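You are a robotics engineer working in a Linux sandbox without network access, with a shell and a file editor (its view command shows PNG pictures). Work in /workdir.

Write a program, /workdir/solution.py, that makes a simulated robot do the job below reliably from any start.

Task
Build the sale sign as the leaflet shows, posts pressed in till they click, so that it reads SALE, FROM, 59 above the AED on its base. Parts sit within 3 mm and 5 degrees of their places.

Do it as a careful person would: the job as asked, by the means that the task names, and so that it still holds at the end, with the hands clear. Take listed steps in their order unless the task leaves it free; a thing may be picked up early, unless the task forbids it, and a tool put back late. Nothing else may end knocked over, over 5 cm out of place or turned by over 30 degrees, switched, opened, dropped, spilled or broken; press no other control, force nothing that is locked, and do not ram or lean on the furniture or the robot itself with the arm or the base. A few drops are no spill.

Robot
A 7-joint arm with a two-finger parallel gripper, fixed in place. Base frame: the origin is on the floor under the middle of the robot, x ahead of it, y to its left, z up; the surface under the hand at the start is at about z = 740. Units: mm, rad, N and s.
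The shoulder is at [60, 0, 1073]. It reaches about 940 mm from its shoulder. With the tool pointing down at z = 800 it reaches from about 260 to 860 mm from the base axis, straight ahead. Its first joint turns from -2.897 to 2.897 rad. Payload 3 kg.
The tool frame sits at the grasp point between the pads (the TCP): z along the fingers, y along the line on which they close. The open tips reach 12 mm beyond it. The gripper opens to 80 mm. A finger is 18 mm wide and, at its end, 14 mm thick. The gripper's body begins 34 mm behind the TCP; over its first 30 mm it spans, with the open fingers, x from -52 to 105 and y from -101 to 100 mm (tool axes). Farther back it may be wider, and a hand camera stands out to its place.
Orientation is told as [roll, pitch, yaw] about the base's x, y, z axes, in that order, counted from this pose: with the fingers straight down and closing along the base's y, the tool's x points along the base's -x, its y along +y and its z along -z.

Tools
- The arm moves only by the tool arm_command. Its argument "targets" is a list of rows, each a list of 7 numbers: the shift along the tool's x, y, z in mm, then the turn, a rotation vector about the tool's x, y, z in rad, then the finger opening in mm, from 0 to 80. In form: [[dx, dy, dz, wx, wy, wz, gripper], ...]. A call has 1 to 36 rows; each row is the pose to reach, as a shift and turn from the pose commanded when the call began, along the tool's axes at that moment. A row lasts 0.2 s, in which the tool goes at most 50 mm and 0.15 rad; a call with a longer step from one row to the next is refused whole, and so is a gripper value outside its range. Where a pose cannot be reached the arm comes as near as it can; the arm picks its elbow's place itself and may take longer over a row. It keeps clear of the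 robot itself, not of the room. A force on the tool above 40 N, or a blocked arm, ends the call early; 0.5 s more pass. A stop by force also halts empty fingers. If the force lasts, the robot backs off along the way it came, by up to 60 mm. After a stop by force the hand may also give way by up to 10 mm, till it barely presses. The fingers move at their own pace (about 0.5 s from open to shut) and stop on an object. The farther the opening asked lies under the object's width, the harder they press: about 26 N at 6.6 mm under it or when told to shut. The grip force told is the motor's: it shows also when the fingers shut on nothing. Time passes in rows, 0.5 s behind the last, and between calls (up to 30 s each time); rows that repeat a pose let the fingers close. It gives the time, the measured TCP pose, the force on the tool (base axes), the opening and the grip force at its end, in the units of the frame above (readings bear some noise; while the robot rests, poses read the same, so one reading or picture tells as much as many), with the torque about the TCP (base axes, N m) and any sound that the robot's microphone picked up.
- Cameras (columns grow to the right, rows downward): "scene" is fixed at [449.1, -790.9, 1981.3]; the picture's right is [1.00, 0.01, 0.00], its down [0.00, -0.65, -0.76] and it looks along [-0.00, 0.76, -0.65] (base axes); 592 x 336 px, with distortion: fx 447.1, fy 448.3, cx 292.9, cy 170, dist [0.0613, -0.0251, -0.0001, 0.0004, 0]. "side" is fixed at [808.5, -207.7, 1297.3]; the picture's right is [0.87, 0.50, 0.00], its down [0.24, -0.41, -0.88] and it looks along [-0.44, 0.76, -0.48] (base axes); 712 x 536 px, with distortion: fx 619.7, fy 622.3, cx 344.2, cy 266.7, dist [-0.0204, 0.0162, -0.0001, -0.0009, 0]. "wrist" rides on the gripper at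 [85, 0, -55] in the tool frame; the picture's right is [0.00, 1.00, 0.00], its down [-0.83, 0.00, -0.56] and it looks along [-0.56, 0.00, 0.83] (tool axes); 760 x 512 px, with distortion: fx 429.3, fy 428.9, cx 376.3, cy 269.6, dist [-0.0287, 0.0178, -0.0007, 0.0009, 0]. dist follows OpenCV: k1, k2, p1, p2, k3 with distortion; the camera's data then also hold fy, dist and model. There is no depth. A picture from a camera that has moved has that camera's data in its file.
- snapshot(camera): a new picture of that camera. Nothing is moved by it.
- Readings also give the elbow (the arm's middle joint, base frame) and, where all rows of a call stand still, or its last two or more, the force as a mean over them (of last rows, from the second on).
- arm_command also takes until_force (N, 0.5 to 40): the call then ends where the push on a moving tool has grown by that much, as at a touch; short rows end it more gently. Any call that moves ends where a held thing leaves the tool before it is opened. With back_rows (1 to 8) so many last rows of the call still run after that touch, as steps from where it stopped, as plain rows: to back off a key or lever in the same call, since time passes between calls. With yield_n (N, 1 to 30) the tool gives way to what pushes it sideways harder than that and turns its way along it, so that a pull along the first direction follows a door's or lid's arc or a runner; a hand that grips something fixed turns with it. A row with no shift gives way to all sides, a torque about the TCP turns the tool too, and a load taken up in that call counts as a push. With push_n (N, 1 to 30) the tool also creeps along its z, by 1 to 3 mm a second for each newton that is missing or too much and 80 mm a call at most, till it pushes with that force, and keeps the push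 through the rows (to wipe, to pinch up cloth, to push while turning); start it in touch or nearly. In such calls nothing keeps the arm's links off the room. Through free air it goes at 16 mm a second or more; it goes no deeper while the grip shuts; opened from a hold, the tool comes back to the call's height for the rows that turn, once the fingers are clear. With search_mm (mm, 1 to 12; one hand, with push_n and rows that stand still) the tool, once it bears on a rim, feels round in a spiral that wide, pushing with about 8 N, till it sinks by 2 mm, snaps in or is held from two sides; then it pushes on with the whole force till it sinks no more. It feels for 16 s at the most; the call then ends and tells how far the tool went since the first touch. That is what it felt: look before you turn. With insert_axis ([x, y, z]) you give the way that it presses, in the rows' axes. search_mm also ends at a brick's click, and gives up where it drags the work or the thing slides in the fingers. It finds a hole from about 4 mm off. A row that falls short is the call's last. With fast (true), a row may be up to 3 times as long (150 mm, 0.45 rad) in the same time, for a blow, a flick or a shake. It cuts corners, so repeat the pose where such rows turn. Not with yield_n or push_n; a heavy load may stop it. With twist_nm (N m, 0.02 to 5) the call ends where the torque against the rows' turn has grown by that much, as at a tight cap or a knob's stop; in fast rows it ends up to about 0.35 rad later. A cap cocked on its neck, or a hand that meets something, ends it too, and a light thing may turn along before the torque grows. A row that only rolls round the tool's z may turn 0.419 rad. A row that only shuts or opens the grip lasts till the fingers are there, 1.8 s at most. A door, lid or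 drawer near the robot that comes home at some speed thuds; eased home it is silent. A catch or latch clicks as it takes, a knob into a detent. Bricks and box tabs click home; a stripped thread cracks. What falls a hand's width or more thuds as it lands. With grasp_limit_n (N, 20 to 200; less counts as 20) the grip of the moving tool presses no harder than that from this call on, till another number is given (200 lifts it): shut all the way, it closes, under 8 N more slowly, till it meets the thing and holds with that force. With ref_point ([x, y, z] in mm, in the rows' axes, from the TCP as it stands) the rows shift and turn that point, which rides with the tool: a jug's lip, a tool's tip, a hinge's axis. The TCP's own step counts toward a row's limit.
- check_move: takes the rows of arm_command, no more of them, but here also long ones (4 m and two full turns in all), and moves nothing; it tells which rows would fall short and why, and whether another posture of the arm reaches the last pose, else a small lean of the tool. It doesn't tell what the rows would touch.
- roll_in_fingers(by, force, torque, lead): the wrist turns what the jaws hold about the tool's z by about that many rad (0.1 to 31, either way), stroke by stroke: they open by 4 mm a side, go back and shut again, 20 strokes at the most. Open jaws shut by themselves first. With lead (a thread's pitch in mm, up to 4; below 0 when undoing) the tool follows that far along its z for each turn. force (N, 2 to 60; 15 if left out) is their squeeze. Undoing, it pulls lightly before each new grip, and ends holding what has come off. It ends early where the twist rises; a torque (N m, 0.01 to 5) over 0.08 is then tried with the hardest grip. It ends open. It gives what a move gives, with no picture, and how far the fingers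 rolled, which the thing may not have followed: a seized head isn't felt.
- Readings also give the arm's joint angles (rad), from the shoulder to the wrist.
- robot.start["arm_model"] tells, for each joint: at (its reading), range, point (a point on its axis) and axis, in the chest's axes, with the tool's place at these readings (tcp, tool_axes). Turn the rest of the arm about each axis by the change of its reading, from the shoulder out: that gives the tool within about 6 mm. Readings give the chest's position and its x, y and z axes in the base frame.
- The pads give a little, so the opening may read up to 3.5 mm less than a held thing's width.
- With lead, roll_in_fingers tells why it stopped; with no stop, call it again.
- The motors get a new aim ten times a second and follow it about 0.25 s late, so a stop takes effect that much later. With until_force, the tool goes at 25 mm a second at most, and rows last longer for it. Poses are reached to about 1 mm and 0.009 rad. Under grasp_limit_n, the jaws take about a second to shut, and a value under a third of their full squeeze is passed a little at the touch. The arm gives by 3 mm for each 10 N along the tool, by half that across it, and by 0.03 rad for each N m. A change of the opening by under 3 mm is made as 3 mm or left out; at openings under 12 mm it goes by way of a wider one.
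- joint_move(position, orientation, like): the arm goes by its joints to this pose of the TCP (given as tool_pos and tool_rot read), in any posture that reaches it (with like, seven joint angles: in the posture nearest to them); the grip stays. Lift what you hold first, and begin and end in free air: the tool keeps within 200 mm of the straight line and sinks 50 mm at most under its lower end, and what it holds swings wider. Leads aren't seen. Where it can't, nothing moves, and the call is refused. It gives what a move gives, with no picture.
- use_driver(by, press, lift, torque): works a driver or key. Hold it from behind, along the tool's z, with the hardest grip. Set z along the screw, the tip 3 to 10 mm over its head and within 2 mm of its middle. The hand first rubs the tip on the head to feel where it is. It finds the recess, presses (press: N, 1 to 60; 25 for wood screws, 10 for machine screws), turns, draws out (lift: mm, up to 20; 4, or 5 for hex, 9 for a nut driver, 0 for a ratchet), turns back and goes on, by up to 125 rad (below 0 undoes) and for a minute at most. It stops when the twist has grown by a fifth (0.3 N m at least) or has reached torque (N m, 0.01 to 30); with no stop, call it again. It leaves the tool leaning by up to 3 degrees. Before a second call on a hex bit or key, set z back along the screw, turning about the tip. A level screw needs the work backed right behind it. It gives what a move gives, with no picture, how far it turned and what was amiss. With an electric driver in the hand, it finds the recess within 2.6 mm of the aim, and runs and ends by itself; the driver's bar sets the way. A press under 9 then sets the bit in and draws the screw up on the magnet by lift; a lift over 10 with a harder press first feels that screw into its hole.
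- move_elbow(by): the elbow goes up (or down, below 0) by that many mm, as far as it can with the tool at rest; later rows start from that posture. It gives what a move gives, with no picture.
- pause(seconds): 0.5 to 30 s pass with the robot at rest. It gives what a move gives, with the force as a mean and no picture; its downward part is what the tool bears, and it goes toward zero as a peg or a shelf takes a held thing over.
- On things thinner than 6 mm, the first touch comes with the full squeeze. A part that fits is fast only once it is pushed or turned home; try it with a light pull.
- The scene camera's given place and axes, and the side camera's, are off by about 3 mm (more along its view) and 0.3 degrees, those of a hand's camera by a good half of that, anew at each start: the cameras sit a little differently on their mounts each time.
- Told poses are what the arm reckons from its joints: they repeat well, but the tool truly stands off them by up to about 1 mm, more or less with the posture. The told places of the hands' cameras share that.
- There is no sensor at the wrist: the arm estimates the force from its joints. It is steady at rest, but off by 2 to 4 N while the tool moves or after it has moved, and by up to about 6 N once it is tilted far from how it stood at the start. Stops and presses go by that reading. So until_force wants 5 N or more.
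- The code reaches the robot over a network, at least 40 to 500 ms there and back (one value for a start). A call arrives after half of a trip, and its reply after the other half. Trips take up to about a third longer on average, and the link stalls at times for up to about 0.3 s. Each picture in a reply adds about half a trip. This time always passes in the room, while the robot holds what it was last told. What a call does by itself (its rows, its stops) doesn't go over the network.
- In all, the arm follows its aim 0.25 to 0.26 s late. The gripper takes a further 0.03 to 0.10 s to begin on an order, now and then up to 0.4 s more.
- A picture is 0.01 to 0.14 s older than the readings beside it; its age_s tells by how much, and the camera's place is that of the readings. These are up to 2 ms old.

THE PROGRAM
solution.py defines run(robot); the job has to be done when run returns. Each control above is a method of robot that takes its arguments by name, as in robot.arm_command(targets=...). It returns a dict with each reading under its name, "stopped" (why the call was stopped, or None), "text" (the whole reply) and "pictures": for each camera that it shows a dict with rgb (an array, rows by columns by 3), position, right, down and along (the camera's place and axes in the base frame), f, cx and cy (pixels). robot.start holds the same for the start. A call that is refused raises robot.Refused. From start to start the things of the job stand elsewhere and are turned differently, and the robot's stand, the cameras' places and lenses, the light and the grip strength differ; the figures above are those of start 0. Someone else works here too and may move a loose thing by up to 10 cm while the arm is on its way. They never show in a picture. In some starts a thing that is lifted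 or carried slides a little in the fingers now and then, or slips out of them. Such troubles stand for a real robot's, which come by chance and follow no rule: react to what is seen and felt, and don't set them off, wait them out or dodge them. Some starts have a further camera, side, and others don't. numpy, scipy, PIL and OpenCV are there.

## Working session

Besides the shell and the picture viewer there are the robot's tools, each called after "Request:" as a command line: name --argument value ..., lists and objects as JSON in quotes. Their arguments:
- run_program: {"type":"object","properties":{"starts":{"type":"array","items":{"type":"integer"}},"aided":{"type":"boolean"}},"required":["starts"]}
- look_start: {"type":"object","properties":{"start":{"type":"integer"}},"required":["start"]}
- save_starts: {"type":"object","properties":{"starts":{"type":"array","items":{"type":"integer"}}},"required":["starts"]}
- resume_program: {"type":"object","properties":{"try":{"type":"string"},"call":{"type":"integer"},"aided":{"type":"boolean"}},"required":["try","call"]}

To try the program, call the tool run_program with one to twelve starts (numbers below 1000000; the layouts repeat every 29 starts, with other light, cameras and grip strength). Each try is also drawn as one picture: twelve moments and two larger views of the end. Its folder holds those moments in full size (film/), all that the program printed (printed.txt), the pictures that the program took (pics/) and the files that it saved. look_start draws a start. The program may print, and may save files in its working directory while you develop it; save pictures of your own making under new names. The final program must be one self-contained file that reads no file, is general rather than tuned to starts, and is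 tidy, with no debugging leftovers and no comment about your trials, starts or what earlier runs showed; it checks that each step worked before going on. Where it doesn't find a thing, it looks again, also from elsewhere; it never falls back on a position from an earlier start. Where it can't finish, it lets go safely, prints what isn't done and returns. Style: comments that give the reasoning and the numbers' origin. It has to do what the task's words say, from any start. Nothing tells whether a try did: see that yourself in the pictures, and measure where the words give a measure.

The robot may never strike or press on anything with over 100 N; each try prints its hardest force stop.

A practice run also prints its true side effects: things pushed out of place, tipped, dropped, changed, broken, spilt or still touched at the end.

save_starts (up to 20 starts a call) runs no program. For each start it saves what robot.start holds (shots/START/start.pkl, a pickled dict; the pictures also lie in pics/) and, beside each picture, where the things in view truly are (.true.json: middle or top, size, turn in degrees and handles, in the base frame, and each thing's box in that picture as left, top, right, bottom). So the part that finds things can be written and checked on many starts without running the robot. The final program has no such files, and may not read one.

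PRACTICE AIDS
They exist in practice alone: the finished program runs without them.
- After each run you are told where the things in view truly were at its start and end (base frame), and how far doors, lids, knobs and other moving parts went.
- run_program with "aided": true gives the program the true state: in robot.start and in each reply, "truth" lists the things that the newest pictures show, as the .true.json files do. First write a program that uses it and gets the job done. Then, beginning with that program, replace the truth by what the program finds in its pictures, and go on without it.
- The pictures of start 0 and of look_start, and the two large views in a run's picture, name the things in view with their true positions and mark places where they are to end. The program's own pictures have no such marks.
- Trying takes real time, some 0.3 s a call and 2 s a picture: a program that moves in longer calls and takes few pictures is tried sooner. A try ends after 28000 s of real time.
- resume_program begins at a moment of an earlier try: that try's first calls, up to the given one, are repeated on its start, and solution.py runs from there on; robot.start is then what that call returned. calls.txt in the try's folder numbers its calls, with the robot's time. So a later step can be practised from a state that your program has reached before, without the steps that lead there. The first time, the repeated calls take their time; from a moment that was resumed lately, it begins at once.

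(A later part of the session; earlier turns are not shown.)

```bash
cd /workdir; cat src/60_steps.py; cat src/35_lost.py
```

```text
# ----------------------------------------------------------------------------
# How each part may be taken and put in
# ----------------------------------------------------------------------------

@dataclasses.dataclass(eq=False)
class Step:
    """One part and where it is to go."""
    part: Thing
    carrier: Thing      # what it goes into or onto
    places: list        # the poses on the carrier that would do
    grips: list         # (cost, tool pose in the part's frame), the cheapest first
    entry: float = 0.0  # how far above its place the part begins to go in
    slide: float = 0.0  # how much of that way it may slide by itself
    gap: float = 20.0   # how much wider than the part the fingers open, to come and to go

    def span(self, grip):
        return abs(grip[:3, 1]).round() @ self.part.shape.size

    def opening(self, grip):
        return min(self.span(grip) + self.gap, 80.0)


@dataclasses.dataclass
class Stroke:
    """A straight way down: where it begins and ends, and the posture at its beginning."""
    cost: float
    top: np.ndarray
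    end: np.ndarray
    posture: np.ndarray


@dataclasses.dataclass
class Transfer:
    """One way to do a step."""
    cost: float
    step: Step
    grip: np.ndarray
    descent: Stroke
    place: np.ndarray
    dead_end: int = 0       # the number of its stage, if the part will not get on from there


TILTS = (0, -0.15, 0.15, -0.3, 0.3)     # in the plane of the pads: gains reach or room


def by_cost(grips):
    return sorted(grips, key=lambda grip: grip[0])


def grips_at(height, offsets):
    """Grips from above, either way round. An offset is towards the camera, which then sees that end."""
    return by_cost((abs(tilt) * 8 + cost, at(yaw=flip) @ hand_pose(-offset, 0, height, pitch=tilt))
                   for offset, cost in offsets for tilt in TILTS for flip in (0, np.pi))


def any_grips(part, rough=False):
    """Grips from above on a part that lies any way. With the hand leaning by 45 degrees one way at
    the taking and the other way at the putting, a part gets a quarter turn. In a rough grip the pads
    are not square to a part that leans; that is good enough to lift it and lay it down elsewhere."""
    grips = []
    for rank in (0, 1):
        frame, half = part.lying(rank)
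        up = (part.T @ frame)[2, :3]
        if up[2] < 0.5 or half[1] > 36:
            continue
        lean, flat = -np.arctan2(up[1], up[2]), half[2] < 3
        places = np.linspace(11 - half[0], half[0] - 11, 3 + 2 * int(half[0] / 35))
        for roll in np.linspace(0, np.clip(lean, -0.45, 0.45), 1 + rough * min(int(abs(lean) / 0.06), 3)):
            # The fingers' lowest corner goes this far below the part's top: nearly to the table, or less
            # where something is in the way, or beyond a card that has room under it. A pad is 21 mm long.
            step = half[1] * abs(np.sin(roll))
            depths = (12, 6, 1.8) if flat else (min(2 * half[2] - 3, 27), min(2 * half[2] - 7, 19))
            depths = [depth + step for depth in depths if not flat or depth + 2 * step < 21]
            for x, tilt, flip, (i, depth) in itertools.product(
                    places, (0, -0.4, 0.4, -0.8, 0.8) + (-1.15, 1.15) * int(half[2] > 30), (0, np.pi), enumerate(depths)):
                height = half[2] - depth + 12 * np.cos(tilt) + 9 * abs(np.sin(tilt))
                cost = rank + 0.3 * i + abs(tilt) * (1.5 if flat else 0.3) + abs(x) / 300 + 2 * abs(roll)
                grips.append((cost, frame @ twist([0, 0, 0, roll, 0, 0]) @ hand_pose(x, 0, height, flip, tilt)))
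    return by_cost(grips)


def table_step(part, grips):
    # Where the fingers would meet the table first, the part may fall the last 20 mm.
    return Step(part, TABLE_TOP, [], grips, entry=20, slide=20, gap=13)


def post_step(post, base, sockets):
    # 13 mm below the top, the pads lie fully on the post and the pin stays 8 mm off the hand's body.
    return Step(post, base, [at(x, 0, BASE_TOP, yaw) for x in sockets for yaw in (0, np.pi)],
                grips_at(post.shape.size[2] - 13, [(0, 0)]), entry=TENON)


def card_step(card, base, x, z):
    # The hand cannot follow a card all the way down between the posts. It is let go
    # once both its edges run at least 16 mm deep in their grooves.
    number = card.shape is NUMBER
    offsets = [(0, 0), (4, 0.05), (-4, 0.05), (15, 0.5)] if number else [(15, 0), (0, 0.1), (36, 0.2), (57, 0.6), (-57, 2.5)]
    return Step(card, base, [at(x, 0, BASE_TOP + z)], grips_at(card.shape.size[2] - 7, offsets),
                entry=LONG - z, slide=(SHORT if number else LONG - z) - 16)


def bar_step(bar, base):
    # The tips stay 3 mm above the table.
    return Step(bar, base, [at(0, 0, BASE_TOP + LONG, yaw) for yaw in (0, np.pi)],
                grips_at(15, [(28, 0), (50, 0.6), (-30, 2.5), (70, 3)]), entry=PIN)


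class Planner:
    def __init__(self, kinematics, scene):
        self.kinematics, self.scene = kinematics, scene
        self.spurned = []       # poses that the tool did not get to

    def open_to(self, T):
        return self.kinematics.within_reach(T) and all(norm(untwist(inv(S) @ T) * (1, 1, 1, 30, 30, 30)) > 6 for S in self.spurned)

    def stroke(self, top, end, opening, things, least=0):
        if not (self.open_to(top) and self.open_to(end)) or hand_room([end], opening, things)[0] < least:
            return None
        poses = line(top, end, 25)
        free = hand_room(poses, opening, things).min()
        found = free >= least and self.kinematics.follow(poses, things)
        return Stroke(found[0] + 0.1 * max(5 - free, 0), top, end, found[1][0]) if found else None

    def descent(self, thing, grip, opening, short=0):
        """Down to a grip (or so far short of it), from where the tips are 15 mm above all that stands beside it."""
        end = raised(thing.T @ grip, short)
        if end[2, 2] > 0.1:
            return None
        neighbours = self.scene.contents(thing.on or thing) + [thing]
        height = max(carry(t.T, t.shape.skin)[:, 2].max() for t in neighbours) + 27
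        return self.stroke(raised(end, max(height - end[2, 3], 40)), end, opening, self.scene.things())

    def insertion(self, step, place, grip, lenient=False):
        """From 15 mm above the entry down to where the part is let go. Once it is in the hand, and
        sits a little otherwise than planned, the margins may be used up in part."""
        home, things = step.carrier.T @ place @ grip, self.scene.things(but=[step.part])
        top, opening = raised(home, step.entry + 15), step.opening(grip)
        if home[2, 2] > 0.1 or not self.kinematics.within_reach(top):
            return None
        slides = np.arange(0, step.slide + 1, 4.0)[::-1]
        free = np.minimum.accumulate(hand_room([raised(home, s) for s in slides], opening, things))
        if free[0] < -2.5 * lenient:
            return None
        slide = slides[free >= min(free[0], 2)].min()
        stroke = self.stroke(top, raised(home, slide), opening, things, -2.5 * lenient)
        if stroke:
            stroke.cost += slide / 60
        return stroke

    def transfer(self, step, thorough=True):
        """The best way to do a step (unless thorough, the first), or None."""
        best = None
        for cost, grip in step.grips:
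            if best and (cost > best.cost - 0.3 or not thorough):
                break
            descent = self.descent(step.part, grip, step.opening(grip))
            for place in step.places if descent else ():
                insertion = self.insertion(step, place, grip)
                if insertion and (not best or cost + descent.cost + insertion.cost < best.cost):
                    best = Transfer(cost + descent.cost + insertion.cost, step, grip, descent, place)
                    if not thorough:
                        break
        return best

    def vacant(self, step):
        """The step without the sockets that are taken."""
        taken = [t.local[:3, 3] for t in self.scene.contents(step.carrier) if t is not step.part]
        return dataclasses.replace(step, places=[p for p in step.places if all(norm(p[:3, 3] - spot) > 10 for spot in taken)])

    # ---- bringing a fallen part back into play

    def rack_places(self, card, turns):
        """Where the card could stand in the rack, turned so in its own plane; its middle 15 mm inside the rack's ends."""
        others = self.scene.things(but=[card, self.scene.rack])
        places = [in_slot(card.shape, *spot) for spot in grid(np.linspace(-108, 108, 11), SLOTS, (0, np.pi), turns)]
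        return [place for place, free in zip(places, room(self.scene.rack.T @ places, card.shape.skin, others)) if free > 4]

    def openness(self, spots, part):
        """How good these spots are for the part to lie at: far from other things, and at middle reach, where the arm is nimblest."""
        far = norm(spots[..., :2] - self.kinematics.shoulder[:2], axis=-1)
        return distance(spots, self.scene.things(but=[part]), 170) - 0.5 * np.maximum(abs(far - 550) - 90, 0)

    def table_places(self, part):
        """The roomiest spots to lay the part down, with the side up that is up now."""
        frame, half = part.lying()
        lie = at(z=-carry(inv(frame), part.shape.skin)[:, 2].min()) @ inv(frame)
        if part is self.scene.bar and half[2] > half[1]:
            # On its narrow side the bar cannot be rolled in a grip, as a finger would end up under it.
            # It is let go low down, rolled beyond the 36 degrees at which it tips over.
            lie = at(z=45) @ twist([0, 0, 0, 0.75, 0, 0]) @ inv(frame)
        others = self.scene.things(but=[part])
        spots = carry(self.scene.room.T, grid(*[np.arange(130 - half, half - 130, 24) for half in TABLE_HALF], [10]))
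        merit, places = self.openness(spots, part), []
        for _ in range(4):
            x, y, _ = spots[merit.argmax()]
            places += [at(x, y, 0, yaw) @ lie for yaw in np.arange(8) * np.pi / 4]
            merit[norm(spots[:, :2] - (x, y), axis=1) < 70] = -np.inf
        return [place for place, free in zip(places, room(TABLE_TOP.T @ places, part.shape.skin, others)) if free > 12]

    def stages(self, step):
        """The steps that a part may take from where it lies: the nearer to its goal, the earlier."""
        part, scene = step.part, self.scene
        anyhow = Step(part, TABLE_TOP, [], any_grips(part), gap=13)
        if part.read:
            yield step
        if part.shape in POSTS:
            yield dataclasses.replace(step, grips=anyhow.grips, gap=anyhow.gap)
            sockets = [at(x, 0, HOLDER_TOP, yaw) for x in (0, -HOLDER_X, HOLDER_X) for yaw in (0, np.pi)]
            yield self.vacant(dataclasses.replace(anyhow, carrier=scene.holder, places=sockets, entry=TENON))
        for turns in ((0,), (-np.pi / 2, np.pi / 2)) if part.shape in CARDS else ():
            yield dataclasses.replace(anyhow, carrier=scene.rack, places=self.rack_places(part, turns), entry=RAIL_TOP - RACK_FLOOR)
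        yield dataclasses.replace(table_step(part, any_grips(part, rough=True)), places=self.table_places(part))

    def gets_on(self, step, number):
        """Whether the part could be taken to a stage that comes before the one with this number."""
        return any(self.transfer(stage, thorough=False) for stage in itertools.islice(self.stages(step), number - 1))

    def detour(self, step):
        """The next transfer for a part that is not as it came. It is best if a further one will be possible after it."""
        part, fallback = step.part, None
        for number, stage in enumerate(self.stages(step), 1):
            for _ in range(6):
                transfer = self.transfer(stage, thorough=len(stage.places) < 8)
                if transfer is None:
                    break
                if stage.carrier is step.carrier:
                    return transfer
                with self.scene.supposing():
                    part.on, part.local = None, stage.carrier.T @ transfer.place
                    if self.gets_on(step, fallback.dead_end if fallback else number) or (not part.read and self.transfer(step, thorough=False)):
                        return transfer
                fallback = fallback or dataclasses.replace(transfer, dead_end=number)
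                stage.places = [place for place in stage.places if norm(place - transfer.place) > 70 * (stage.carrier is self.scene.rack)]
        return fallback

    # ---- sliding things within reach

    def fetch_store(self, step, stuck):
        """A slide of the rack or the holder that leads a loose part out of a dead end: (thing, slide), or None."""
        part = step.part
        store = self.scene.holder if part.shape in POSTS else self.scene.rack
        towards = np.arctan2(*(self.kinematics.shoulder - store.T[:3, 3])[1::-1])
        goals = [at(far * np.cos(towards + side), far * np.sin(towards + side)) @ store.T @ at(yaw=turn)
                 for far, side, turn in grid((50, 100, 150), (0, 0.6, -0.6), (0, 0.3, -0.3))]
        with self.scene.supposing():
            if stuck.step.carrier is store:
                part.on, part.local = store, inv(store.T) @ part.T
            slide = self.shift(store, lambda: self.gets_on(step, stuck.dead_end), goals)
        return slide and (store, slide)

    def possible(self, steps):
        """Whether these steps could be done in turn."""
        if not steps:
            return True
        step = steps[0]
        for spot in {tuple(place[:3, 3]) for place in self.vacant(step).places}:
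            places = [p for p in step.places if tuple(p[:3, 3]) == spot]
            if self.transfer(dataclasses.replace(step, places=places), thorough=False):
                with self.scene.supposing():
                    step.part.on, step.part.local = step.carrier, places[0]
                    if self.possible(steps[1:]):
                        return True
        return False

    def roomy(self, step, limit):
        """Whether a grip that costs less than the limit would do, with 10 mm of reach to spare: a slide is not exact."""
        farther = at(*10 * unit(step.part.T[:2, 3] - self.kinematics.shoulder[:2])) @ step.part.T
        grips = [(cost, grip) for cost, grip in step.grips if cost < limit and self.kinematics.within_reach(farther @ grip)]
        return self.transfer(dataclasses.replace(step, grips=grips), thorough=False) is not None

    def all_roomy(self, steps, after=()):
        """Whether these steps would be easy to do in turn, once those others are done."""
        with self.scene.supposing():
            for step in [*after, *steps]:
                if step in steps and not self.roomy(self.vacant(step), 2.4 if step.part is self.scene.bar else 0.7):
                    return False
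                step.part.on, step.part.local = step.carrier, self.vacant(step).places[0]
        return True

    def placeable(self, steps, spare=0):
        """Whether each part could be put in with a plain grip, wherever it comes from, with so much reach to spare."""
< truncated lines 282-324 >
...l else []) + [(grip, 0) for _, grip in self.touches(thing)]

    def slide(self, thing, descent, opening, goal):
        """Whether the hand can take the thing from that descent to the goal, and rise there."""
        others = self.scene.things(but=[thing] + self.scene.contents(thing))
        poses = [T @ inv(thing.T) @ descent.end for T in line(thing.T, goal)]
        poses.append(raised(poses[-1], 30))
        return (hand_room(poses, opening, others).min() >= 0
                and self.kinematics.follow(line(descent.top, descent.end, 40) + poses, others, descent.posture) is not None)

    def shift(self, thing, good, goals=None, been=()):
        """The least slide of a thing after which good() holds: (descent, opening, goal), or None.

        It keeps 10 mm off other things, or as much as it has now, or had where it has been before.
        """
        scene, shoulder = self.scene, self.kinematics.shoulder[:2]
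        fallen = thing in scene.parts
        if goals is None:
            turns, step = ([0] if fallen else np.arange(-2, 3) * 0.3, 18) if fallen or thing is scene.bar else (np.arange(-2, 3) * 0.2, 14)
            changes = grid(np.arange(-12, 13) * step, np.arange(-12, 13) * step, turns)
            changes = changes[np.argsort(norm(changes * (1, 1, 160), axis=1))][1:]
            middle = carry(thing.T, thing.shape.middle)[:2]
            goals = [at(*middle + (x, y), 0, yaw) @ at(*-middle) @ thing.T for x, y, yaw in changes
                     if np.hypot(x, y) <= 12 * step and norm(middle + (x, y) - shoulder) < max(norm(middle - shoulder) + 1, 650)]
        moving = [thing] + scene.contents(thing)
        points = np.vstack([carry(inv(thing.T) @ t.T, t.shape.skin[::3]) for t in moving])
        others, handles = scene.things(but=moving), None
        need = min(0 if fallen else 10, room([thing.T, *been], points, others).min() - 1) - 3 * fallen      # it may brush along things
        for goal in goals:
            if room([goal], points, others)[0] < need or room(line(thing.T, goal, 10), points, others).min() < need:
                continue
            with scene.supposing():
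                thing.T = goal
                if not good():
                    continue
            if handles is None:
                descents = ((self.descent(thing, grip, opening, 0 if opening else 3), opening) for grip, opening in self.handles(thing))
                handles = list(itertools.islice((handle for handle in descents if handle[0]), 24))
            if not handles:
                break
            for descent, opening in handles:
                if self.slide(thing, descent, opening, goal):
                    return descent, opening, goal
        return None

    def viewpoint(self, point, bearings, slants, distances, opening, load):
        """A free pose from which the camera looks at the point; the earlier of each choice is preferred."""
        things = self.scene.things(but=[load])
        for (_, bearing), (_, slant), (_, far) in sorted(
                itertools.product(*map(enumerate, (bearings, slants, distances))), key=lambda c: sum(n for n, _ in c)):
            T = hand_pose(0, 0, 0, bearing, CAMERA_SLANT - slant)
            T[:3, 3] = point - carry(T @ CAMERA, [0, -0.1 * far, far])      # a little above the fingers in the picture
            clear = load is None or room([T @ load.T], load.shape.skin, things + [TABLE_TOP])[0] > 20
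            if clear and self.open_to(T) and hand_room([T], opening, things)[0] > 20:
                found = self.kinematics.follow([T], things)
                if found and found[0] < 2:
                    return T, found[1][0]
        return None


# ----------------------------------------------------------------------------
# Finding a part that has fallen and may lie any way
# ----------------------------------------------------------------------------

STEEP = 0.5         # the sine of the slope from which a long part is said to stand
SHARED = 0.6        # among many edges, some will fit anything: those of known things count for this much less


def known_edges(view, things):
    """A mask of the pixels that lie on the edges or the print of these things, or on the fingers."""
    mask = np.zeros(view.image.shape[:2], np.float32)
    blocks = [carry(inv(CAMERA @ view.mount), grid(*block.T)) for block in finger_boxes(view.opening)]
    blocks += [carry(view.place(t), t.shape.skin) for t in things if t.name == "leaflet" or t.shape in CARDS]
    blocks += [carry(view.place(t), skin(ROOM.boxes[1:], 50)) for t in things if t.shape is ROOM]
    for block in blocks:
        if (block[:, 2] > 20).any():
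            cv2.fillConvexPoly(mask, cv2.convexHull(view.pixels(block[block[:, 2] > 20]).round().astype(np.int32)), 1)
    for thing in things:
        _, pixels, way = outline(view, thing, things)
        cv2.polylines(mask, np.stack([pixels - 3 * way, pixels + 3 * way], 1).round().astype(np.int32), False, 1, 4)
    return mask


def strange_strokes(view, known, things):
    """Straight edges in the picture that no known thing accounts for: their two ends in pixels."""
    image = view.image
    channels = (255 * np.sqrt(image.mean(-1) / 255), 128 + 2 * (image[..., 0] - image[..., 2]))   # light, and hue
    found = [cv2.createLineSegmentDetector().detect(np.clip(c, 0, 255).astype(np.uint8))[0] for c in channels]
    ends = np.vstack([np.zeros((0, 1, 4))] + [f for f in found if f is not None]).reshape(-1, 2, 2)
    ends = ends[norm(ends[:, 1] - ends[:, 0], axis=1) > 18]
    if not len(ends):
        return ends
    points = np.linspace(ends[:, 0], ends[:, 1], 9, axis=1)
    eye, way = view.rays(points[:, 4])
    foot = eye + way * (TABLE - eye[2]) / np.minimum(way[:, 2:], -0.01)
    open_table = view.shows(carry(inv(view.told @ view.mount), foot), [t for t in things if t.name == "leaflet"])
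    ends = ends[open_table & (view.read(known, points).mean(1) < 0.7)]
    return ends[np.argsort(-norm(ends[:, 1] - ends[:, 0], axis=1))[:40]]


def in_the_open(points, things):
    """Which points lie over the table, off its rim, and clear of the leaflet, the wall and the carton."""
    room = next(t for t in things if t.shape is ROOM)
    return ((abs(carry(inv(room.T), points)[:, :2]) < TABLE_HALF - 10).all(1)
            & (distance(points, [t for t in things if t.name in ("leaflet", "room")]) > 6))


def strange_lines(views, known, things):
    """Those edges in space, the clearest first: both ends slide along their rays till the other views agree."""
    heights = np.r_[np.arange(0, 60, 2.0), np.arange(60, 270, 4.0)]
    heights = TABLE + grid(heights, heights)
    lines = []
    for view, own in zip(views, known):
        for stroke in strange_strokes(view, own, things):
            eye, way = view.rays(stroke)
            ends = eye + way * ((heights - eye[2]) / np.minimum(way[:, 2], -0.01))[..., None]
            length = norm(ends[:, 1] - ends[:, 0], axis=1)
            fits = (length < LONG + 15) & in_the_open(ends.mean(1), things)
            if not fits.any():
                continue
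            ends, length, agree = ends[fits], length[fits], []
            for other, mask in zip(views, known):
                if other is not view:
                    pixels = other.project(np.linspace(ends[:, 0], ends[:, 1], 8, axis=1).reshape(-1, 3)).reshape(-1, 8, 2)
                    shown = other.edginess(pixels, unit(pixels[:, -1:] - pixels[:, :1]), 0.8)
                    agree.append((shown * (1 - SHARED * other.read(mask, pixels))).mean(1))
            score = np.sort(agree, axis=0)[-3:].mean(0) - 0.0003 * (ends[..., 2].mean(1) - TABLE)
            best = score.argmax()
            lines.append((score[best] * np.sqrt(length[best]), ends[best]))
    return [ends for _, ends in sorted(lines, key=lambda line: -line[0])]


def poses_along(line, shape):
    """All poses in which one of the shape's long edges runs along this line, and it stays above the table."""
    way, length, poses = unit(line[1] - line[0]), norm(line[1] - line[0]), []
    level = unit(np.cross(UP + (0.01, 0, 0), way))
    frame = pose(line.mean(0), np.array([way, level, np.cross(way, level)]).T)
    for k in np.nonzero(shape.size > max(length - 12, 30))[0]:
        axes = np.roll(np.eye(3), -k, axis=0)
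        half, spare = axes @ shape.size / 2, max(shape.size[k] - length, 0) / 2 + 3
        stick = half[1:].min() > 2         # a stick comes to rest on a face, unless it stands; a card may lean any way
        rolls = np.arange(0, 2 * np.pi, np.pi / 2 / ((6 if abs(way[2]) > STEEP else 1) if stick else int(half[1:].max() / 2)))
        moves = frame @ twist(grid(np.arange(-spare, spare, 2.5), [0], [0], rolls, [0], [0]))
        for side in (1, -1) if stick else (1,):
            poses.append(moves @ at(0, half[1], side * half[2]) @ pose(axes=axes) @ at(*-shape.middle))
    poses = np.concatenate(poses or [np.zeros((0, 4, 4))])
    return poses[carry(poses, grid(*shape.hull[0].T))[..., 2].min(1) > TABLE - 6]


def rough_match(views, known, shape, poses):
    """How well the shape's main body shows at each pose, with no regard to what may stand before it."""
    body = Shape(shape.hull[:1], step=shape.size.max() / 10)
    weight, scores = np.sqrt(votes(body.along)), []
    for view, mask in zip(views, known):
        T = inv(view.told @ view.mount) @ poses
        points = carry(T, body.edge)
        pixels = view.pixels(points)
        way = unit(view.pixels(carry(T, body.edge + body.along)) - pixels)
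        one, other = ((points * (carry(T, face) - T[:, None, :3, 3])).sum(-1) < 0 for face in body.faces)
        shown = view.edginess(pixels, way, 1.2) * (1 - SHARED * view.read(mask, pixels))
        scores.append((shown * (one | other)) @ weight / ((one | other) @ weight + 1e-9))
    return np.sort(scores, axis=0)[-3:].mean(0)


def half_turns(shape):
    """The four poses that leave the shape's main body where it is."""
    turns = twist(np.c_[np.zeros((4, 3)), np.pi * np.eye(4)[:, 1:]])
    return at(*shape.middle) @ turns @ at(*-shape.middle)


def hone(views, part, things):
    """From a rough pose to a close one: across as a whole, then each end by itself, then lengthwise."""
    shape = part.shape
    k = shape.size.argmax()
    axes, half = np.roll(np.eye(3), -k, axis=0), shape.size[k] / 2
    middle = at(*shape.middle) @ inv(pose(axes=axes))      # a frame with its x along the part
    stands = shape not in CARDS and abs(part.T[2, k]) > STEEP
    for reach, blur in ((14, 1.2), (5, 0.8)):
        steps = np.linspace(-reach, reach, 21)
        spins = np.linspace(-0.4, 0.4, 11) if stands else [0]
        swings = grid([0], [0], [0], [0], steps / half / 2, steps / half / 2)
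        for changes, end in ((grid([0], steps, steps, spins, [0], [0]), 0), (swings, half), (swings, -half),
                             (grid(np.arange(-2 * reach, 2 * reach + 0.1, 0.5), [0], [0], [0], [0], [0]), 0)):
            pivot = middle @ at(end)
            search_edges(views, part, pivot @ twist(changes) @ inv(pivot), things, blur=blur)
    turn = np.roll((0.05 if stands or shape in CARDS else 0.02, 0.02, 0.02), k)
    fit_edges(views, [part], (2, 2, 2, *turn), things, (3, 2, 2))


def sunk(poses, shape, things):
    """How deep the shape would be in other things, at each pose."""
    return -distance(carry(np.array(poses), shape.skin[::len(shape.skin) // 100 + 1]), things + [TABLE_TOP], 30, exact=True).min(1)


def borne_out(view, known, part, things):
    """The share of the part's edges that the view shows where they should be."""
    index, pixels, way = outline(view, part, things)
    if not len(index):
        return 0.0
    found, normal, weight = nearest_edges(view, pixels, way, 2)
    met = np.minimum(weight * 4, 1) * (abs(((found - pixels) * normal).sum(1)) < 1) * (1 - SHARED * view.read(known, pixels[None])[0])
    return met @ votes(part.shape.along[index]) * min(len(index) / len(part.shape.edge) / 0.4, 1)


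def print_matches(views, card, things, known=None):
    """The print_match at each of the card's half turns."""
    start, matches = card.T, []
    for card.T in start @ half_turns(card.shape):
        matches.append(print_match(views, card, things, known))
    card.T = start
    return matches


def find_fallen(views, part, others, guesses=()):
    """Sets the part to the pose that the views bear out best, and gives the share of its edges met there."""
    shape, rough, starts = part.shape, [], []
    rim = Thing("rim", RIM, next(t.T for t in others if t.shape is ROOM))
    known = [known_edges(view, others + [rim]) for view in views]
    choices = [poses_along(line, shape) for line in strange_lines(views, known, others)[:36]]
    rack = next(t.T for t in others if t.shape is RACK)
    if shape in CARDS:      # it may stand in any slot of the rack, upright or on end
        choices += [rack @ [in_slot(shape, x, y, 0, turn) for x in range(-120, 121, 2)] for y in SLOTS for turn in (0, np.pi / 2)]
    for poses in choices:
        if len(poses):
            score = rough_match(views, known, shape, poses)
            best = np.argsort(-score)[:150]
            score = score[best] - 0.03 * np.maximum(sunk(poses[best], shape, others) - 3, 0)
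            rough.append((score.max(), poses[best[score.argmax()]]))
    for T in [*guesses, *(T for _, T in sorted(rough, key=lambda r: -r[0]))]:
        if sunk([T], shape, others)[0] > -20 and all(norm(carry(T, shape.middle) - carry(S, shape.middle)) > 8 for S in starts):
            starts.append(T)
    # A rough match does not tell a post's ends apart, nor the sides of a post or of the bar.
    turns, found = [np.eye(4)], [(0.0, None)]
    if shape in POSTS:
        turns = [at(yaw=yaw) @ turn for yaw in (0, np.pi / 2) for turn in half_turns(shape)[:2]]
    elif shape is BAR:
        turns.append(at(*shape.middle) @ twist([0, 0, 0, np.pi / 2, 0, 0]) @ at(*-shape.middle))
    for T, turn in itertools.product(starts[:7], turns):
        part.local = T @ turn
        hone(views, part, others + [part])
        share = np.mean(sorted(borne_out(view, mask, part, others + [part]) for view, mask in zip(views, known))[-2:])
        printed = max(print_matches(views, part, others)) if shape in CARDS else 0
        if any(max(print_matches(views, part, others, t.print)) > max(printed, 0.5) for t in others if t.shape is shape is NUMBER):
            continue        # that is one of the other numbers
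        depth = sunk([part.T], shape, others)[0]        # it has to rest on something, neither in it nor above it
        share += 0.12 * (shape in CARDS and slotted(shape, inv(rack) @ part.T))       # there the rails hide its lower edge
        found.append((share + max(printed - 0.4, 0) - 0.05 * max(depth - 2, -8 - depth, 0), part.T))
        log("  cand", share, printed, depth, found[-1][0], carry(part.T, shape.middle), part.T[2, :3])  #DBG
    share, part.local = max(found, key=lambda f: f[0])
    return share
```

```bash
cd /workdir; sed -n 1,420p src/80_job.py
```

```text
# ----------------------------------------------------------------------------
# The job
# ----------------------------------------------------------------------------

def nudges(reach, across_only):
    """Offsets at which to feel for an opening, the nearest first. A socket or a groove takes a part from
    1 mm off, so 1.5 mm apart do; the rack's slots have sharp rims and only about 1 mm of play."""
    steps = np.arange(-4, 5)
    points = grid([0], 0.9 * steps) if across_only else grid(steps, steps) @ [[1.5, 0], [0.75, 1.3]]
    points = points[norm(points, axis=1) < reach]
    return points[np.lexsort((np.arctan2(*points.T), norm(points, axis=1).round(1)))]


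class Job:
    def __init__(self, robot):
        self.arm, self.scene = Arm(robot), Scene()
        self.kinematics = Kinematics(robot.start)
        self.planner = Planner(self.kinematics, self.scene)
        self.mount = np.eye(4)
        self.load = None        # the part in the hand
        self.taken = None       # its pose there as it was taken,
        self.gripped = None     # and after the slips that were seen since
        self.sides = []         # where the camera saw the middle between the pads, along the tool's y
        self.targets = []       # (step, place): where it is to go, and failing that, where else
        self.homes = {}         # where things stood before they were slid
        self.bumps = 0
        self.steps, self.done = [], []

    # ---- getting about

    def look(self):
        return View(self.arm.picture(), self.arm.opening, self.mount)

    def unload(self, on, local):
        """The load is out of the hand: in a known place, or else lost."""
        part, self.load = self.load, None
        for thing in self.scene.things():
            thing.vouched = False
        part.held, part.lost = False, on is None
        part.on, part.local = on, local

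    def went(self, arrived):
        """Checks a move, and that the load is still there."""
        arm, part, why = self.arm, self.load, self.arm.stopped
        if part and "left the tool" in (why or ""):
            arm.rest(1.5)       # till the fingers have shut
        if part and arm.opening < 1.2:
            fallen = arm.T @ part.T         # till it is found, it is taken to have come straight down
            self.unload(None, raised(fallen, TABLE - carry(fallen, part.shape.skin)[:, 2].min()))
            raise Trouble(f"the {part.name} slipped out of the fingers")
        if not arrived:
            # Something is not as it was thought to be: all that is near the hand is looked at anew.
            self.bumps += 1
            if self.bumps > 5:
                raise GiveUp("the arm keeps meeting something")
            for thing in self.scene.fixtures():
                thing.lost |= thing is not part and not thing.on and norm(thing.T[:2, 3] - arm.T[:2, 3]) < 250
            raise Trouble(f"a move ended early ({why})")

    def travel(self, goal, posture):
        arm, forward = self.arm, self.kinematics.forward
        loads = [None]
        if self.load:       # if possible it goes so high that it clears things even if it sinks in the fingers
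            points = carry(self.load.T, self.load.shape.skin)
            loads = [np.vstack([points, points - SINKING * arm.T[2, :3]]), points]
        things = self.scene.things(but=[self.load])
        way = next(filter(None, (self.kinematics.route(arm.q, posture, max(arm.grip, arm.opening), things, load) for load in loads)), None)
        if way is None:
            self.planner.spurned.append(goal)
            raise Trouble("there is no free way")
        log("way", len(way), [round(forward(q)[0][2, 3]) for q in way], posture)  #DBG
        rise, sink = (forward(way[i])[0][:3, 3] - forward(q)[0][:3, 3] for i, q in ((0, arm.q), (-1, posture)))
        if norm(rise) > 10:
            self.went(arm.move(at(*rise) @ arm.aim))
        mishap(self, "carry", way)  #DBG
        for start, end in zip(way, way[1:]):
            # In short pieces a joint move keeps to the way that was checked. An upright hand may spin freely.
            lean = norm(forward(np.array([start, end]))[:, :2, 2], axis=1).max()
            pieces = int((abs(end - start) * np.r_[np.ones(6), 1.5 * lean]).max() / 0.9) + 1
            for q in np.linspace(start, end, pieces + 1)[1:]:
                _STATE["leg"] = (arm.q, q)  #DBG
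                try:
                    self.went(arm.jump(at(*sink) @ goal if np.allclose(q, way[-1]) else forward(q)[0], q))
                except arm.robot.Refused as refusal:
                    self.kinematics.refused.append(posture)
                    raise Trouble(f"a move was refused ({refusal})") from refusal
        if norm(sink) > 10:
            if self.load and self.slipped(self.look()):
                raise Trouble(f"the {self.load.name} has shifted in the fingers")
            self.went(arm.move(goal, 15, until_force=15))
        else:
            arm.rest()
            self.went(True)

    def view_of(self, point, bearings, slants, distances):
        """A picture of a point from the first of these bearings that can be had, or None."""
        spot = self.planner.viewpoint(np.array(point), bearings, slants, distances, max(self.arm.grip, self.arm.opening), self.load)
        if spot is None:
            return None
        self.travel(*spot)
        return self.look()

    def bearing(self, point):
        return np.arctan2(*(point[:2] - self.kinematics.shoulder[:2])[::-1])

    def views_round(self, point, distances, turns=(0, 1.3, -1.3)):
        """Pictures of a point from several sides."""
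        views = [self.view_of(point, self.bearing(point) + turn + np.array([0, -0.3, 0.3, -0.6]) * (np.sign(turn) or 1),
                              (0.45, 0.3, 0.6), distances) for turn in turns]
        return [view for view in views if view]

    def sweeps(self):
        """Overviews of all that is in reach; if asked for more, from farther out and round.

        They are taken from high above, which is clear of all things on the table, found or not.
        """
        for bearings, radius, height in (((1.35, 0.95, 0.55, 0.15, -0.25), 440, 550), ((-0.7, -0.1, 0.35, 0.75, 1.15, 1.6), 560, 480)):
            views, things = [], self.scene.things(but=[self.load])
            for bearing in bearings:
                T = at(*self.kinematics.shoulder[:2], yaw=bearing) @ hand_pose(radius, 0, TABLE + height, pitch=-0.05)
                found = hand_room([T], 80, things)[0] > 20 and self.kinematics.follow([T], things)
                if found:
                    self.travel(T, found[1][0])
                    views.append(self.look())
            yield views

    # ---- finding things

    def survey(self):
        scene, views = self.scene, [self.look()]
        if self.arm.T[2, 3] < TABLE + 450:
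            self.went(self.arm.move(raised(self.arm.aim, 100)))
        for more in self.sweeps():
            views += more
            scene.leaflet = find_leaflet(views)
            missing = [t for t in (scene.base, scene.rack, scene.holder, scene.bar) if t.local is None and not scene.locate(views, t)]
            scene.room.local = find_table(views, self.kinematics.shoulder, scene.fixtures())
            if scene.leaflet and not missing:
                break
        if missing:
            raise Trouble("cannot find the " + ", ".join(thing.name for thing in missing))
        views += self.calibrate()
        for view in views:
            view.mount = self.mount
        for thing in (scene.rack, scene.holder, scene.bar):
            scene.refine(views, thing, 8, 1.5)
        compare(self)  #DBG
        return True

    def calibrate(self):
        """Views of the base from all round show how the camera truly sits on the hand, and which side is the front."""
        scene, base = self.scene, self.scene.base
        middle, views = carry(base.T, [0, 0, 20]), []
        sides = yaw_of(base.T) + np.pi / 2 * np.arange(4)
        for side in sorted(sides, key=lambda b: wrap(b - self.bearing(middle) - 0.785)):
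            views.append(self.view_of(middle, side + np.array([0, 0.3, -0.3, 0.6, -0.6]), (0.5, 0.35, 0.2), (290, 330, 250, 380)))
        views = [view for view in views if view]
        if len(views) < 2:
            raise Trouble("cannot get views of the base")
        scene.refine(views, base, 8, 2)
        share, _ = fit_edges(views, [base], ON_TABLE, scene.things(), (8, 6, 4, 3, 2, 2), (2, 2, 2, 0.004, 0.004, 0.004))
        log("mount", len(views), share, untwist(views[0].mount) * (1, 1, 1, 1e3, 1e3, 1e3))  #DBG
        if share < 0.45 or not scene.face_base(views):
            base.lost = True
            raise Trouble("cannot make out the base")
        self.mount = views[0].mount
        return views

    def read_cards(self):
        rack = self.scene.rack
        for turn in (0, 0.4, -0.4):
            bearings = yaw_of(rack.T) + np.pi / 2 + turn + np.array([0, 0.25, -0.25, 0.5, -0.5])
            view = self.view_of(carry(rack.T, [0, 40, 50]), bearings, (0.85, 0.7), (330, 400, 470))
            if view:
                self.check(view, rack)
                if self.scene.read_numbers([view]):
                    return True
        raise Trouble("cannot read the cards")

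    def check(self, view, thing):
        """Measures a thing anew. If it is not about where it was, it will have to be looked for."""
        before, scene = thing.T, self.scene
        if thing in (scene.base, scene.holder, scene.rack):
            # The bar in the hand hides all of the base but one end, which does not tell how it is turned.
            share = scene.refine([view], thing, 4, 1, turns=self.load is not scene.bar)
        else:
            share = scene.refine_part([view], thing)
        log("check", thing.name, share, untwist(inv(before) @ thing.T) * (1, 1, 1, 1e3, 1e3, 1e3))  #DBG
        if share < (0.5 if thing.on or thing in (scene.holder, scene.rack) else 0.38):       # black or bare metal shows fewer edges
            thing.T, thing.lost = before, not thing.vouched
            if thing.lost:
                raise Trouble(f"the {thing.name} is not where it was")

    def find_again(self, thing):
        """Looks for a thing that stands on the table near where it was, from one side after the other."""
        last, middle, views = thing.T, thing.T[:3, 3], []
        for turn in (0, 0.7, -0.7):
            views += self.views_round(middle, (480, 420, 540), [turn])
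            if views and self.scene.locate(views, thing, lambda x, y: np.hypot(x - middle[0], y - middle[1]) < 160):
                log("found again", thing.name, thing.T[:3, 3] - middle)  #DBG
                break
        else:
            if not any(self.scene.locate(views, thing) for views in self.sweeps()):
                raise Trouble(f"cannot find the {thing.name}")
        thing.lost, thing.vouched = False, thing.off(last) < 3

    def search(self, step):
        """Looks for a part that has fallen or moved: round where it was, else all over the table; then from close by."""
        scene, part, arm = self.scene, step.part, self.arm
        last, spot = part.T, carry(part.T, part.shape.middle)
        log("search", part.name, spot)  #DBG
        if not arm.grip:
            arm.jaws(30)
        for place in step.places if part.shape not in POSTS else ():      # over its place, it may have fallen right in
            if norm(carry(scene.base.T @ place, part.shape.middle)[:2] - spot[:2]) < 10 and self.verify(step, place):
                return
        guesses = [last] + [other.carrier.T @ place for other, place in self.targets[:3] if other.part is part and other.carrier is not TABLE_TOP]

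        def found(views):
            if len(views) < 2:
                return False
            scene.review(views, but=part)
            part.on, part.local = None, None
            share = find_fallen(views, part, scene.things(), guesses)
            log("found", len(views), share, part.local is not None and carry(part.T, (part.shape.low + part.shape.high) / 2), true_of(part))  #DBG
            if share < 0.4:
                part.local = last
            return share >= 0.4

        wide = [self.views_round(np.r_[spot[:2], TABLE + 20], (430, 380, 480))]
        for views in itertools.chain(wide, self.sweeps()):
            if found(views):
                guesses = [part.T]
                close = self.views_round(carry(part.T, part.shape.middle), (270, 310, 360, 420))
                if found(close if len(close) > 1 else close + views):
                    break
        else:
            raise GiveUp(f"cannot find the {part.name}")
        part.lost, self.planner.spurned = False, []
        if part is scene.bar:       # its holes go right through, so either side may be up
            part.T = max(part.T @ half_turns(BAR), key=lambda T: T[2, 2])
        scene.lay_flat(close, part)
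        if part.shape in CARDS:
            scene.orient(close + views, part)
            facing = np.arctan2(*part.T[1::-1, 1]) + np.array([0, 0.4, -0.4, 0.8, -0.8])
            for bearings in (facing, facing + np.pi):
                if not part.read and abs(part.T[2, 1]) < 0.5:       # it stands, so either face can be looked at
                    view = self.view_of(carry(part.T, part.shape.middle), bearings, (0.7, 0.55), (300, 380))
                    close += [view] * bool(view)
                    scene.orient(close, part)
        part.vouched = any(part.off(last @ turn) < 4 for turn in half_turns(part.shape))
        if part.read:
            scene.seat(part)
        for place in step.places if part.read and part.shape not in POSTS else ():
            if part.off(scene.base.T @ place) < 3:
                self.accept(part, place)
        log("lies", part.on and part.on.name, part.read, part.T[2, :3], carry(part.T, part.shape.middle))  #DBG

    # ---- sliding things within reach

    def slide(self, thing, plan):
        descent, opening, goal = plan
        arm, handle = self.arm, inv(thing.T) @ descent.end
        self.homes.setdefault(thing, thing.T)
        log("slide", thing.name, carry(goal, thing.shape.middle) - carry(thing.T, thing.shape.middle), opening, descent.end[:3, 2])  #DBG
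        arm.jaws(opening)
        self.travel(descent.top, descent.posture)
        if opening:
            self.check(self.look(), thing)
        self.went(arm.move(thing.T @ handle, 8, until_force=10))
        if opening:
            arm.shut(gently=False)
            arm.move(goal @ inv(thing.T) @ arm.aim, 6)
        else:
            arm.lower(12, 6)
            arm.wipe(goal @ inv(thing.T) @ arm.aim, 8)
        log("slid", arm.T[:3, 3], arm.force, arm.opening)  #DBG
        thing.T, thing.lost = goal, True
        arm.jaws(opening)
        self.went(arm.move(raised(arm.aim, 30)))

    def make_room(self, thing, good, neighbours=()):
        """Slides a thing till good() holds; if it is hemmed in, one of the neighbours gives way first."""
        planner = self.planner
        plan = planner.shift(thing, good)
        if plan:
            return self.slide(thing, plan)
        for other in neighbours:
            with self.scene.supposing():
                other.local = None
                ideal = planner.shift(thing, good)
            aside = ideal and planner.shift(other, lambda: planner.shift(thing, good, [ideal[-1]]))
            if aside:
                return self.slide(other, aside)
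        if thing in self.scene.parts:       # a fallen part may have to be worked out of its corner bit by bit
            before = planner.openness(carry(thing.T, thing.shape.middle), thing)
            plan = planner.shift(thing, lambda: planner.openness(carry(thing.T, thing.shape.middle), thing) > before + 20)
            if plan:
                return self.slide(thing, plan)
        raise GiveUp(f"the {thing.name} cannot be brought within reach")

    def arrange(self):
        """The base and the bar are brought within reach first, while nothing stands in the way."""
        scene, planner, steps = self.scene, self.planner, self.steps
        if not planner.placeable(steps):
            return self.make_room(scene.base, lambda: planner.placeable(steps, 8), [scene.bar])
        good = functools.partial(planner.all_roomy, steps[-1:], steps[:-1])
        plan = not good() and planner.shift(scene.bar, good)
        return self.slide(scene.bar, plan) if plan else True

    def tidy(self):
        """The rack and the holder go back if they had to be slid far."""
        for thing in (self.scene.rack, self.scene.holder):
            home = self.homes.get(thing)
            if home is not None and thing.off(home) > 42:
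                goals = [between(home, thing.T, share) for share in np.arange(0, 35, 5) / thing.off(home)]
                # Just short of home will do, and is easier to reach. If it cannot turn where it stands, it is drawn clear first.
                shifts = [at(*shift) @ thing.T for shift in grid(*[np.arange(-60, 61, 10)] * 2)]
                misses = [norm(thing.corners(T) - thing.corners(home), axis=1).max() for T in shifts]
                nearer = [shifts[i] for i in np.argsort(misses) if misses[i] < thing.off(home) - 8]
                plan = self.planner.shift(thing, lambda: True, goals[::-1][2:] + goals[::-1][:2] + nearer, [home])
                if plan is None:
                    raise GiveUp(f"the {thing.name} cannot be slid back")
                return self.slide(thing, plan)
        return True

    # ---- taking and placing

    def plan(self, step, later):
        """The next transfer for the step's part. If it is out of reach, it is slid nearer instead."""
        scene, planner, part = self.scene, self.planner, step.part
        step = planner.vacant(step)

        def leaves_room(place):
            with scene.supposing():
                part.on, part.local = scene.base, place
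                return planner.possible(later[:2])

        if part is scene.posts[0]:      # the other posts must still be able to go in beside it
            step.places = list(filter(leaves_room, step.places)) or step.places
        as_it_came = part.on or (part is scene.bar and part.T[2, 2] > 0.999)
        transfer = planner.transfer(step) if as_it_came else planner.detour(step)
        if transfer and transfer.dead_end and part is not scene.bar:
            # If the part would only stand there as it stands here, its store is fetched nearer instead.
            alike = (abs((transfer.step.carrier.T @ transfer.place - part.T)[2]) < (0.15, 0.15, 0.15, 4)).all()
            fetch = alike and planner.fetch_store(step, transfer)
            if fetch:
                part.lost = transfer.step.carrier is not TABLE_TOP
                return self.slide(*fetch)
        if transfer:
            return transfer
        carrier = part.on or part
        neighbours = [t for t in scene.fixtures() if t not in (carrier, scene.base)]
        if as_it_came:
            steps = [step] + [s for s in later if s.part.on is carrier]
            return self.make_room(carrier, lambda: planner.all_roomy(steps), neighbours)
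        return self.make_room(part, lambda: planner.graspable(part), neighbours)

    def take(self, transfer):
        arm, scene, step, grip = self.arm, self.scene, transfer.step, transfer.grip
        part, span, opening = step.part, step.span(grip), step.opening(grip)
        edgewise = part.shape in CARDS and span > 10        # the cards are stiff plates, 3 mm thick
        log("plan", step.carrier.name, transfer.cost, grip[:3, 3], grip[:3, 2], transfer.place[:3, 3], (step.carrier.T @ transfer.place @ grip)[:3, 2])  #DBG
        arm.jaws(opening)
        if step.carrier is not TABLE_TOP and not (part.on and step.carrier is scene.base):
            # A leaning hand will not see where the part goes in, and the bar will hide it.
            for view in self.views_round(carry(step.carrier.T @ transfer.place, [0, 0, 0]), (300, 360, 420), [0]):
                self.check(view, step.carrier)
        try:
            self.travel(transfer.descent.top, transfer.descent.posture)
            view = self.look()
            for thing in filter(None, (part.on, part)):
                self.check(view, thing)
            goal = raised(part.T @ grip, 3 * edgewise)
            above = raised(goal, arm.aim[2, 3] - goal[2, 3])
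            if norm(untwist(inv(arm.aim) @ above) * (1, 1, 1, 50, 50, 50)) > 2.5:
                self.went(arm.move(above, 8, until_force=10))
            if not arm.move(goal, 8, until_force=10):
                part.lost = True
                arm.move(above, 8)
                raise Trouble(f"the hand met something at the {part.name}")
        except Trouble:
            self.planner.spurned += [transfer.descent.end] * (not part.on and part is not scene.bar)
            raise
        if edgewise and arm.lower(6, 5, 1):        # the tips feel for the table, and stay just off it
            arm.move(raised(arm.aim, 0.8))
        view = self.look()
        if part.on:
            scene.refine_part([view], part)
        arm.shut(gently=edgewise)
        if arm.stopped:     # the tips have scraped on something
            arm.move(raised(arm.aim, 0.7))
            arm.shut(gently=edgewise)
        width = arm.opening
        if not 0.85 * span - 1 < width < span + 1.5:
            log("opening", arm.opening)  #DBG
            arm.jaws(opening)
            part.lost = True
            raise Trouble(f"the fingers missed the {part.name}")

        aside = table_step(part, [])
        home = Step(part, part.on, [], [], TENON if part.on is scene.holder else RAIL_TOP - RACK_FLOOR) if part.on else aside
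        origin = inv(home.carrier.T) @ part.T
        self.targets = [(step, transfer.place)] * 2 + [(home, origin)] + [(aside, place) for place in self.planner.table_places(part)]
        # Shutting sets the part square between the pads.
        seen = untwist(inv(view.hand) @ part.T @ grip)
        log("grasp off", seen * (1, 1, 1, 1e3, 1e3, 1e3), arm.opening)  #DBG
        self.gripped = self.taken = twist(seen * (1, 0, 1, 0, 1, 0)) @ inv(grip)
        self.load, part.on, part.held, part.local = part, None, True, self.gripped
        mishap(self, "lift")  #DBG
        free = not arm.lower(-35, 15, 5)
        self.went(True)
        if not free or (step.carrier is not TABLE_TOP and (abs(arm.opening - width) > 2 or self.slipped(self.look()))):
            print(f"The {part.name} has shifted in the fingers, so it is set down and taken anew.")
            log("SLIPPED")  #DBG
            self.targets[:3] = self.targets[2], self.targets[0]
            if self.enter(home, origin, 0):
                self.went(arm.move(raised(arm.aim, 30)))

    def slipped(self, view, probed=False):
```

```bash
cd /workdir; sed -n 568,800p src/80_job.py; sed -n 280,326p src/60_steps.py
```

```text
    def advance(self, step, later):
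        """Does the next thing that the step's part needs. Tells whether it is in its place."""
        part = step.part
        if part.held:
            if not self.targets:
                raise GiveUp(f"the {part.name} cannot be put down")
            if not self.put(*self.targets[0]):
                del self.targets[0]
        elif part.lost:
            self.search(step)
        elif part.on is self.scene.base:
            part.lost = not self.verify(step, part.local)
        else:
            transfer = self.plan(step, later)
            if transfer:
                self.take(transfer)
        return part in self.done

    def persist(self, action, tries, part=None):
        """Repeats an action till it tells that it is done. Things that have moved are found again first."""
        reason = "it took too many tries"
        for _ in range(tries):
            try:
                for thing in self.scene.fixtures():
                    if thing.lost and thing is not part:
                        self.find_again(thing)
                if action():
                    return
            except Trouble as trouble:
                if reason != str(trouble):
                    print(f"Trying again: {trouble}.")
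                reason = str(trouble)
                log("TROUBLE", trouble)  #DBG
        raise GiveUp(reason)

    def inspect(self):
        """A last look at the sign, which also leaves the hand clear of it. The posts have clicked, and carry all the rest."""
        view = self.sign_view()
        self.done = [part for part in self.done if part.shape in POSTS or self.scene.seated(view, part)]
        return True

    def build(self):
        scene, base = self.scene, self.scene.base
        self.persist(self.survey, 3)
        self.persist(self.read_cards, 3)
        five, nine = (next(card for card in scene.numbers if card.name == name) for name in "59")
        outer = (-POST_X, POST_X)
        # In the leaflet's order. Each card comes to stand on the one below it.
        self.steps = [post_step(scene.posts[0], base, outer), post_step(scene.posts[1], base, [0]), post_step(scene.posts[2], base, outer),
                      card_step(five, base, -POST_X / 2, 0), card_step(nine, base, POST_X / 2, 0),
                      card_step(scene.strips[0], base, 0, 100), card_step(scene.strips[1], base, 0, 140), bar_step(scene.bar, base)]
        self.persist(self.arrange, 8)
        for i, step in enumerate(self.steps):
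            log("==", step.part.name)  #DBG
            if step.part.name == _PLAN.get("until"): return  #DBG
            self.persist(functools.partial(self.advance, step, self.steps[i + 1:]), 40, step.part)
        self.persist(self.tidy, 6)
        self.persist(self.inspect, 3)

    def withdraw(self):
        """Ends safely: what is still held is set down, and the hand goes up."""
        for target in [target for target in self.targets if target[0].carrier is not self.scene.base][:5]:
            with contextlib.suppress(Trouble, GiveUp, self.arm.robot.Refused):
                if self.load:
                    self.put(*target)
        if self.load:
            self.arm.lower(300, 8, 5)
        self.arm.jaws(40)
        self.arm.lower(-120, 15, 5)


def run(robot):
    job = Job(robot)
    try:
        job.build()
    except Exception as reason:     # whatever ends the job, the hand has to let go safely
        print(f"Cannot go on: {reason}.")
        log("GIVEUP", reason, __import__("traceback").format_exc())  #DBG
        job.look()  #DBG
        job.withdraw()
    finally:  #DBG
        finish()  #DBG
    missing = [step.part.name for step in job.steps if step.part not in job.done] if job.steps else ["all parts"]
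    print("Not in place: " + ", ".join(missing) + "." if missing else "The sign is built.")
    def placeable(self, steps, spare=0):
        """Whether each part could be put in with a plain grip, wherever it comes from, with so much reach to spare."""
        base = self.scene.base
        with self.scene.supposing():
            base.T = at(*spare * unit(base.T[:2, 3] - self.kinematics.shoulder[:2])) @ base.T
            for step in map(self.vacant, steps):
                if not any(self.insertion(step, place, grip) for place in step.places for cost, grip in step.grips if cost < 0.7):
                    return False
                step.part.on, step.part.local = base, step.places[0]
        return True

    def graspable(self, part):
        """Whether the part would be easy to take, once it had come down flat on the table."""
        with self.scene.supposing():
            part.T = part.flat()
            step = Step(part, TABLE_TOP, [], any_grips(part), gap=25)
            return (room([part.T], part.shape.skin, self.scene.things(but=[part]))[0] > 8
                    and any(self.descent(part, grip, step.opening(grip)) for _, grip in step.grips if (part.T @ grip)[2, 2] < -0.95))

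    def touches(self, part):
        """Where the shut fingertips could press on a part, to draw it along: near its middle and with room, if possible."""
        frame, half = part.lying()
        face, tips, touches = part.T @ frame @ at(z=half[2]), skin(finger_boxes(0)[::2], 30), []
        for x, y, yaw, lean in grid((0, -0.35, 0.35, -0.7, 0.7), (0, -0.6, 0.6) if half[1] > 15 else [0],
                                    np.arange(12) * np.pi / 6, (0.1, -0.25, 0.3, 0.5, 0.7, 0.9)):
            T = hand_pose(*carry(face, half * (x, y, 0)), yaw, lean) @ at(9 * np.sign(lean), 0, -12)
            touches.append((np.hypot(x, y) + abs(lean), raised(T, -carry(inv(face) @ T, tips)[:, 2].min() / face[2, 2])))
        others = self.scene.things(but=[part])
        free = [room([T], HAND, others + [TABLE_TOP])[0] if self.kinematics.within_reach(T) else 0 for _, T in touches]
        return by_cost((cost - spare / 20, inv(part.T) @ T) for (cost, T), spare in zip(touches, free) if spare > 4)

    def handles(self, thing):
        """Where a thing can be taken hold of to slide it: (grip, opening); with no opening, it is pressed from above."""
        def grips(xs, y, height, opening):
            return [(hand_pose(x, y, height, flip), opening) for x in xs for flip in (0, np.pi)]

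        scene = self.scene
        if thing is scene.rack:     # by its front rails, the hand's body just above the strips
            return grips((10, -35, 55), SLOTS[0], RAIL_TOP + 7, 38)
        if thing is scene.base:
            return grips((0, -41, 41), 0, BASE_TOP - 4, 60)
        if thing is scene.holder:
            return grips((0, -30, -60, 30, 60), 0, HOLDER_TOP - 3, 58)
        level = thing is scene.bar and thing.T[2, 2] > 0.999
        return (grips((0, -40, 40, -75, 75), 0, 15, 44) if level else []) + [(grip, 0) for _, grip in self.touches(thing)]

    def slide(self, thing, descent, opening, goal):
```

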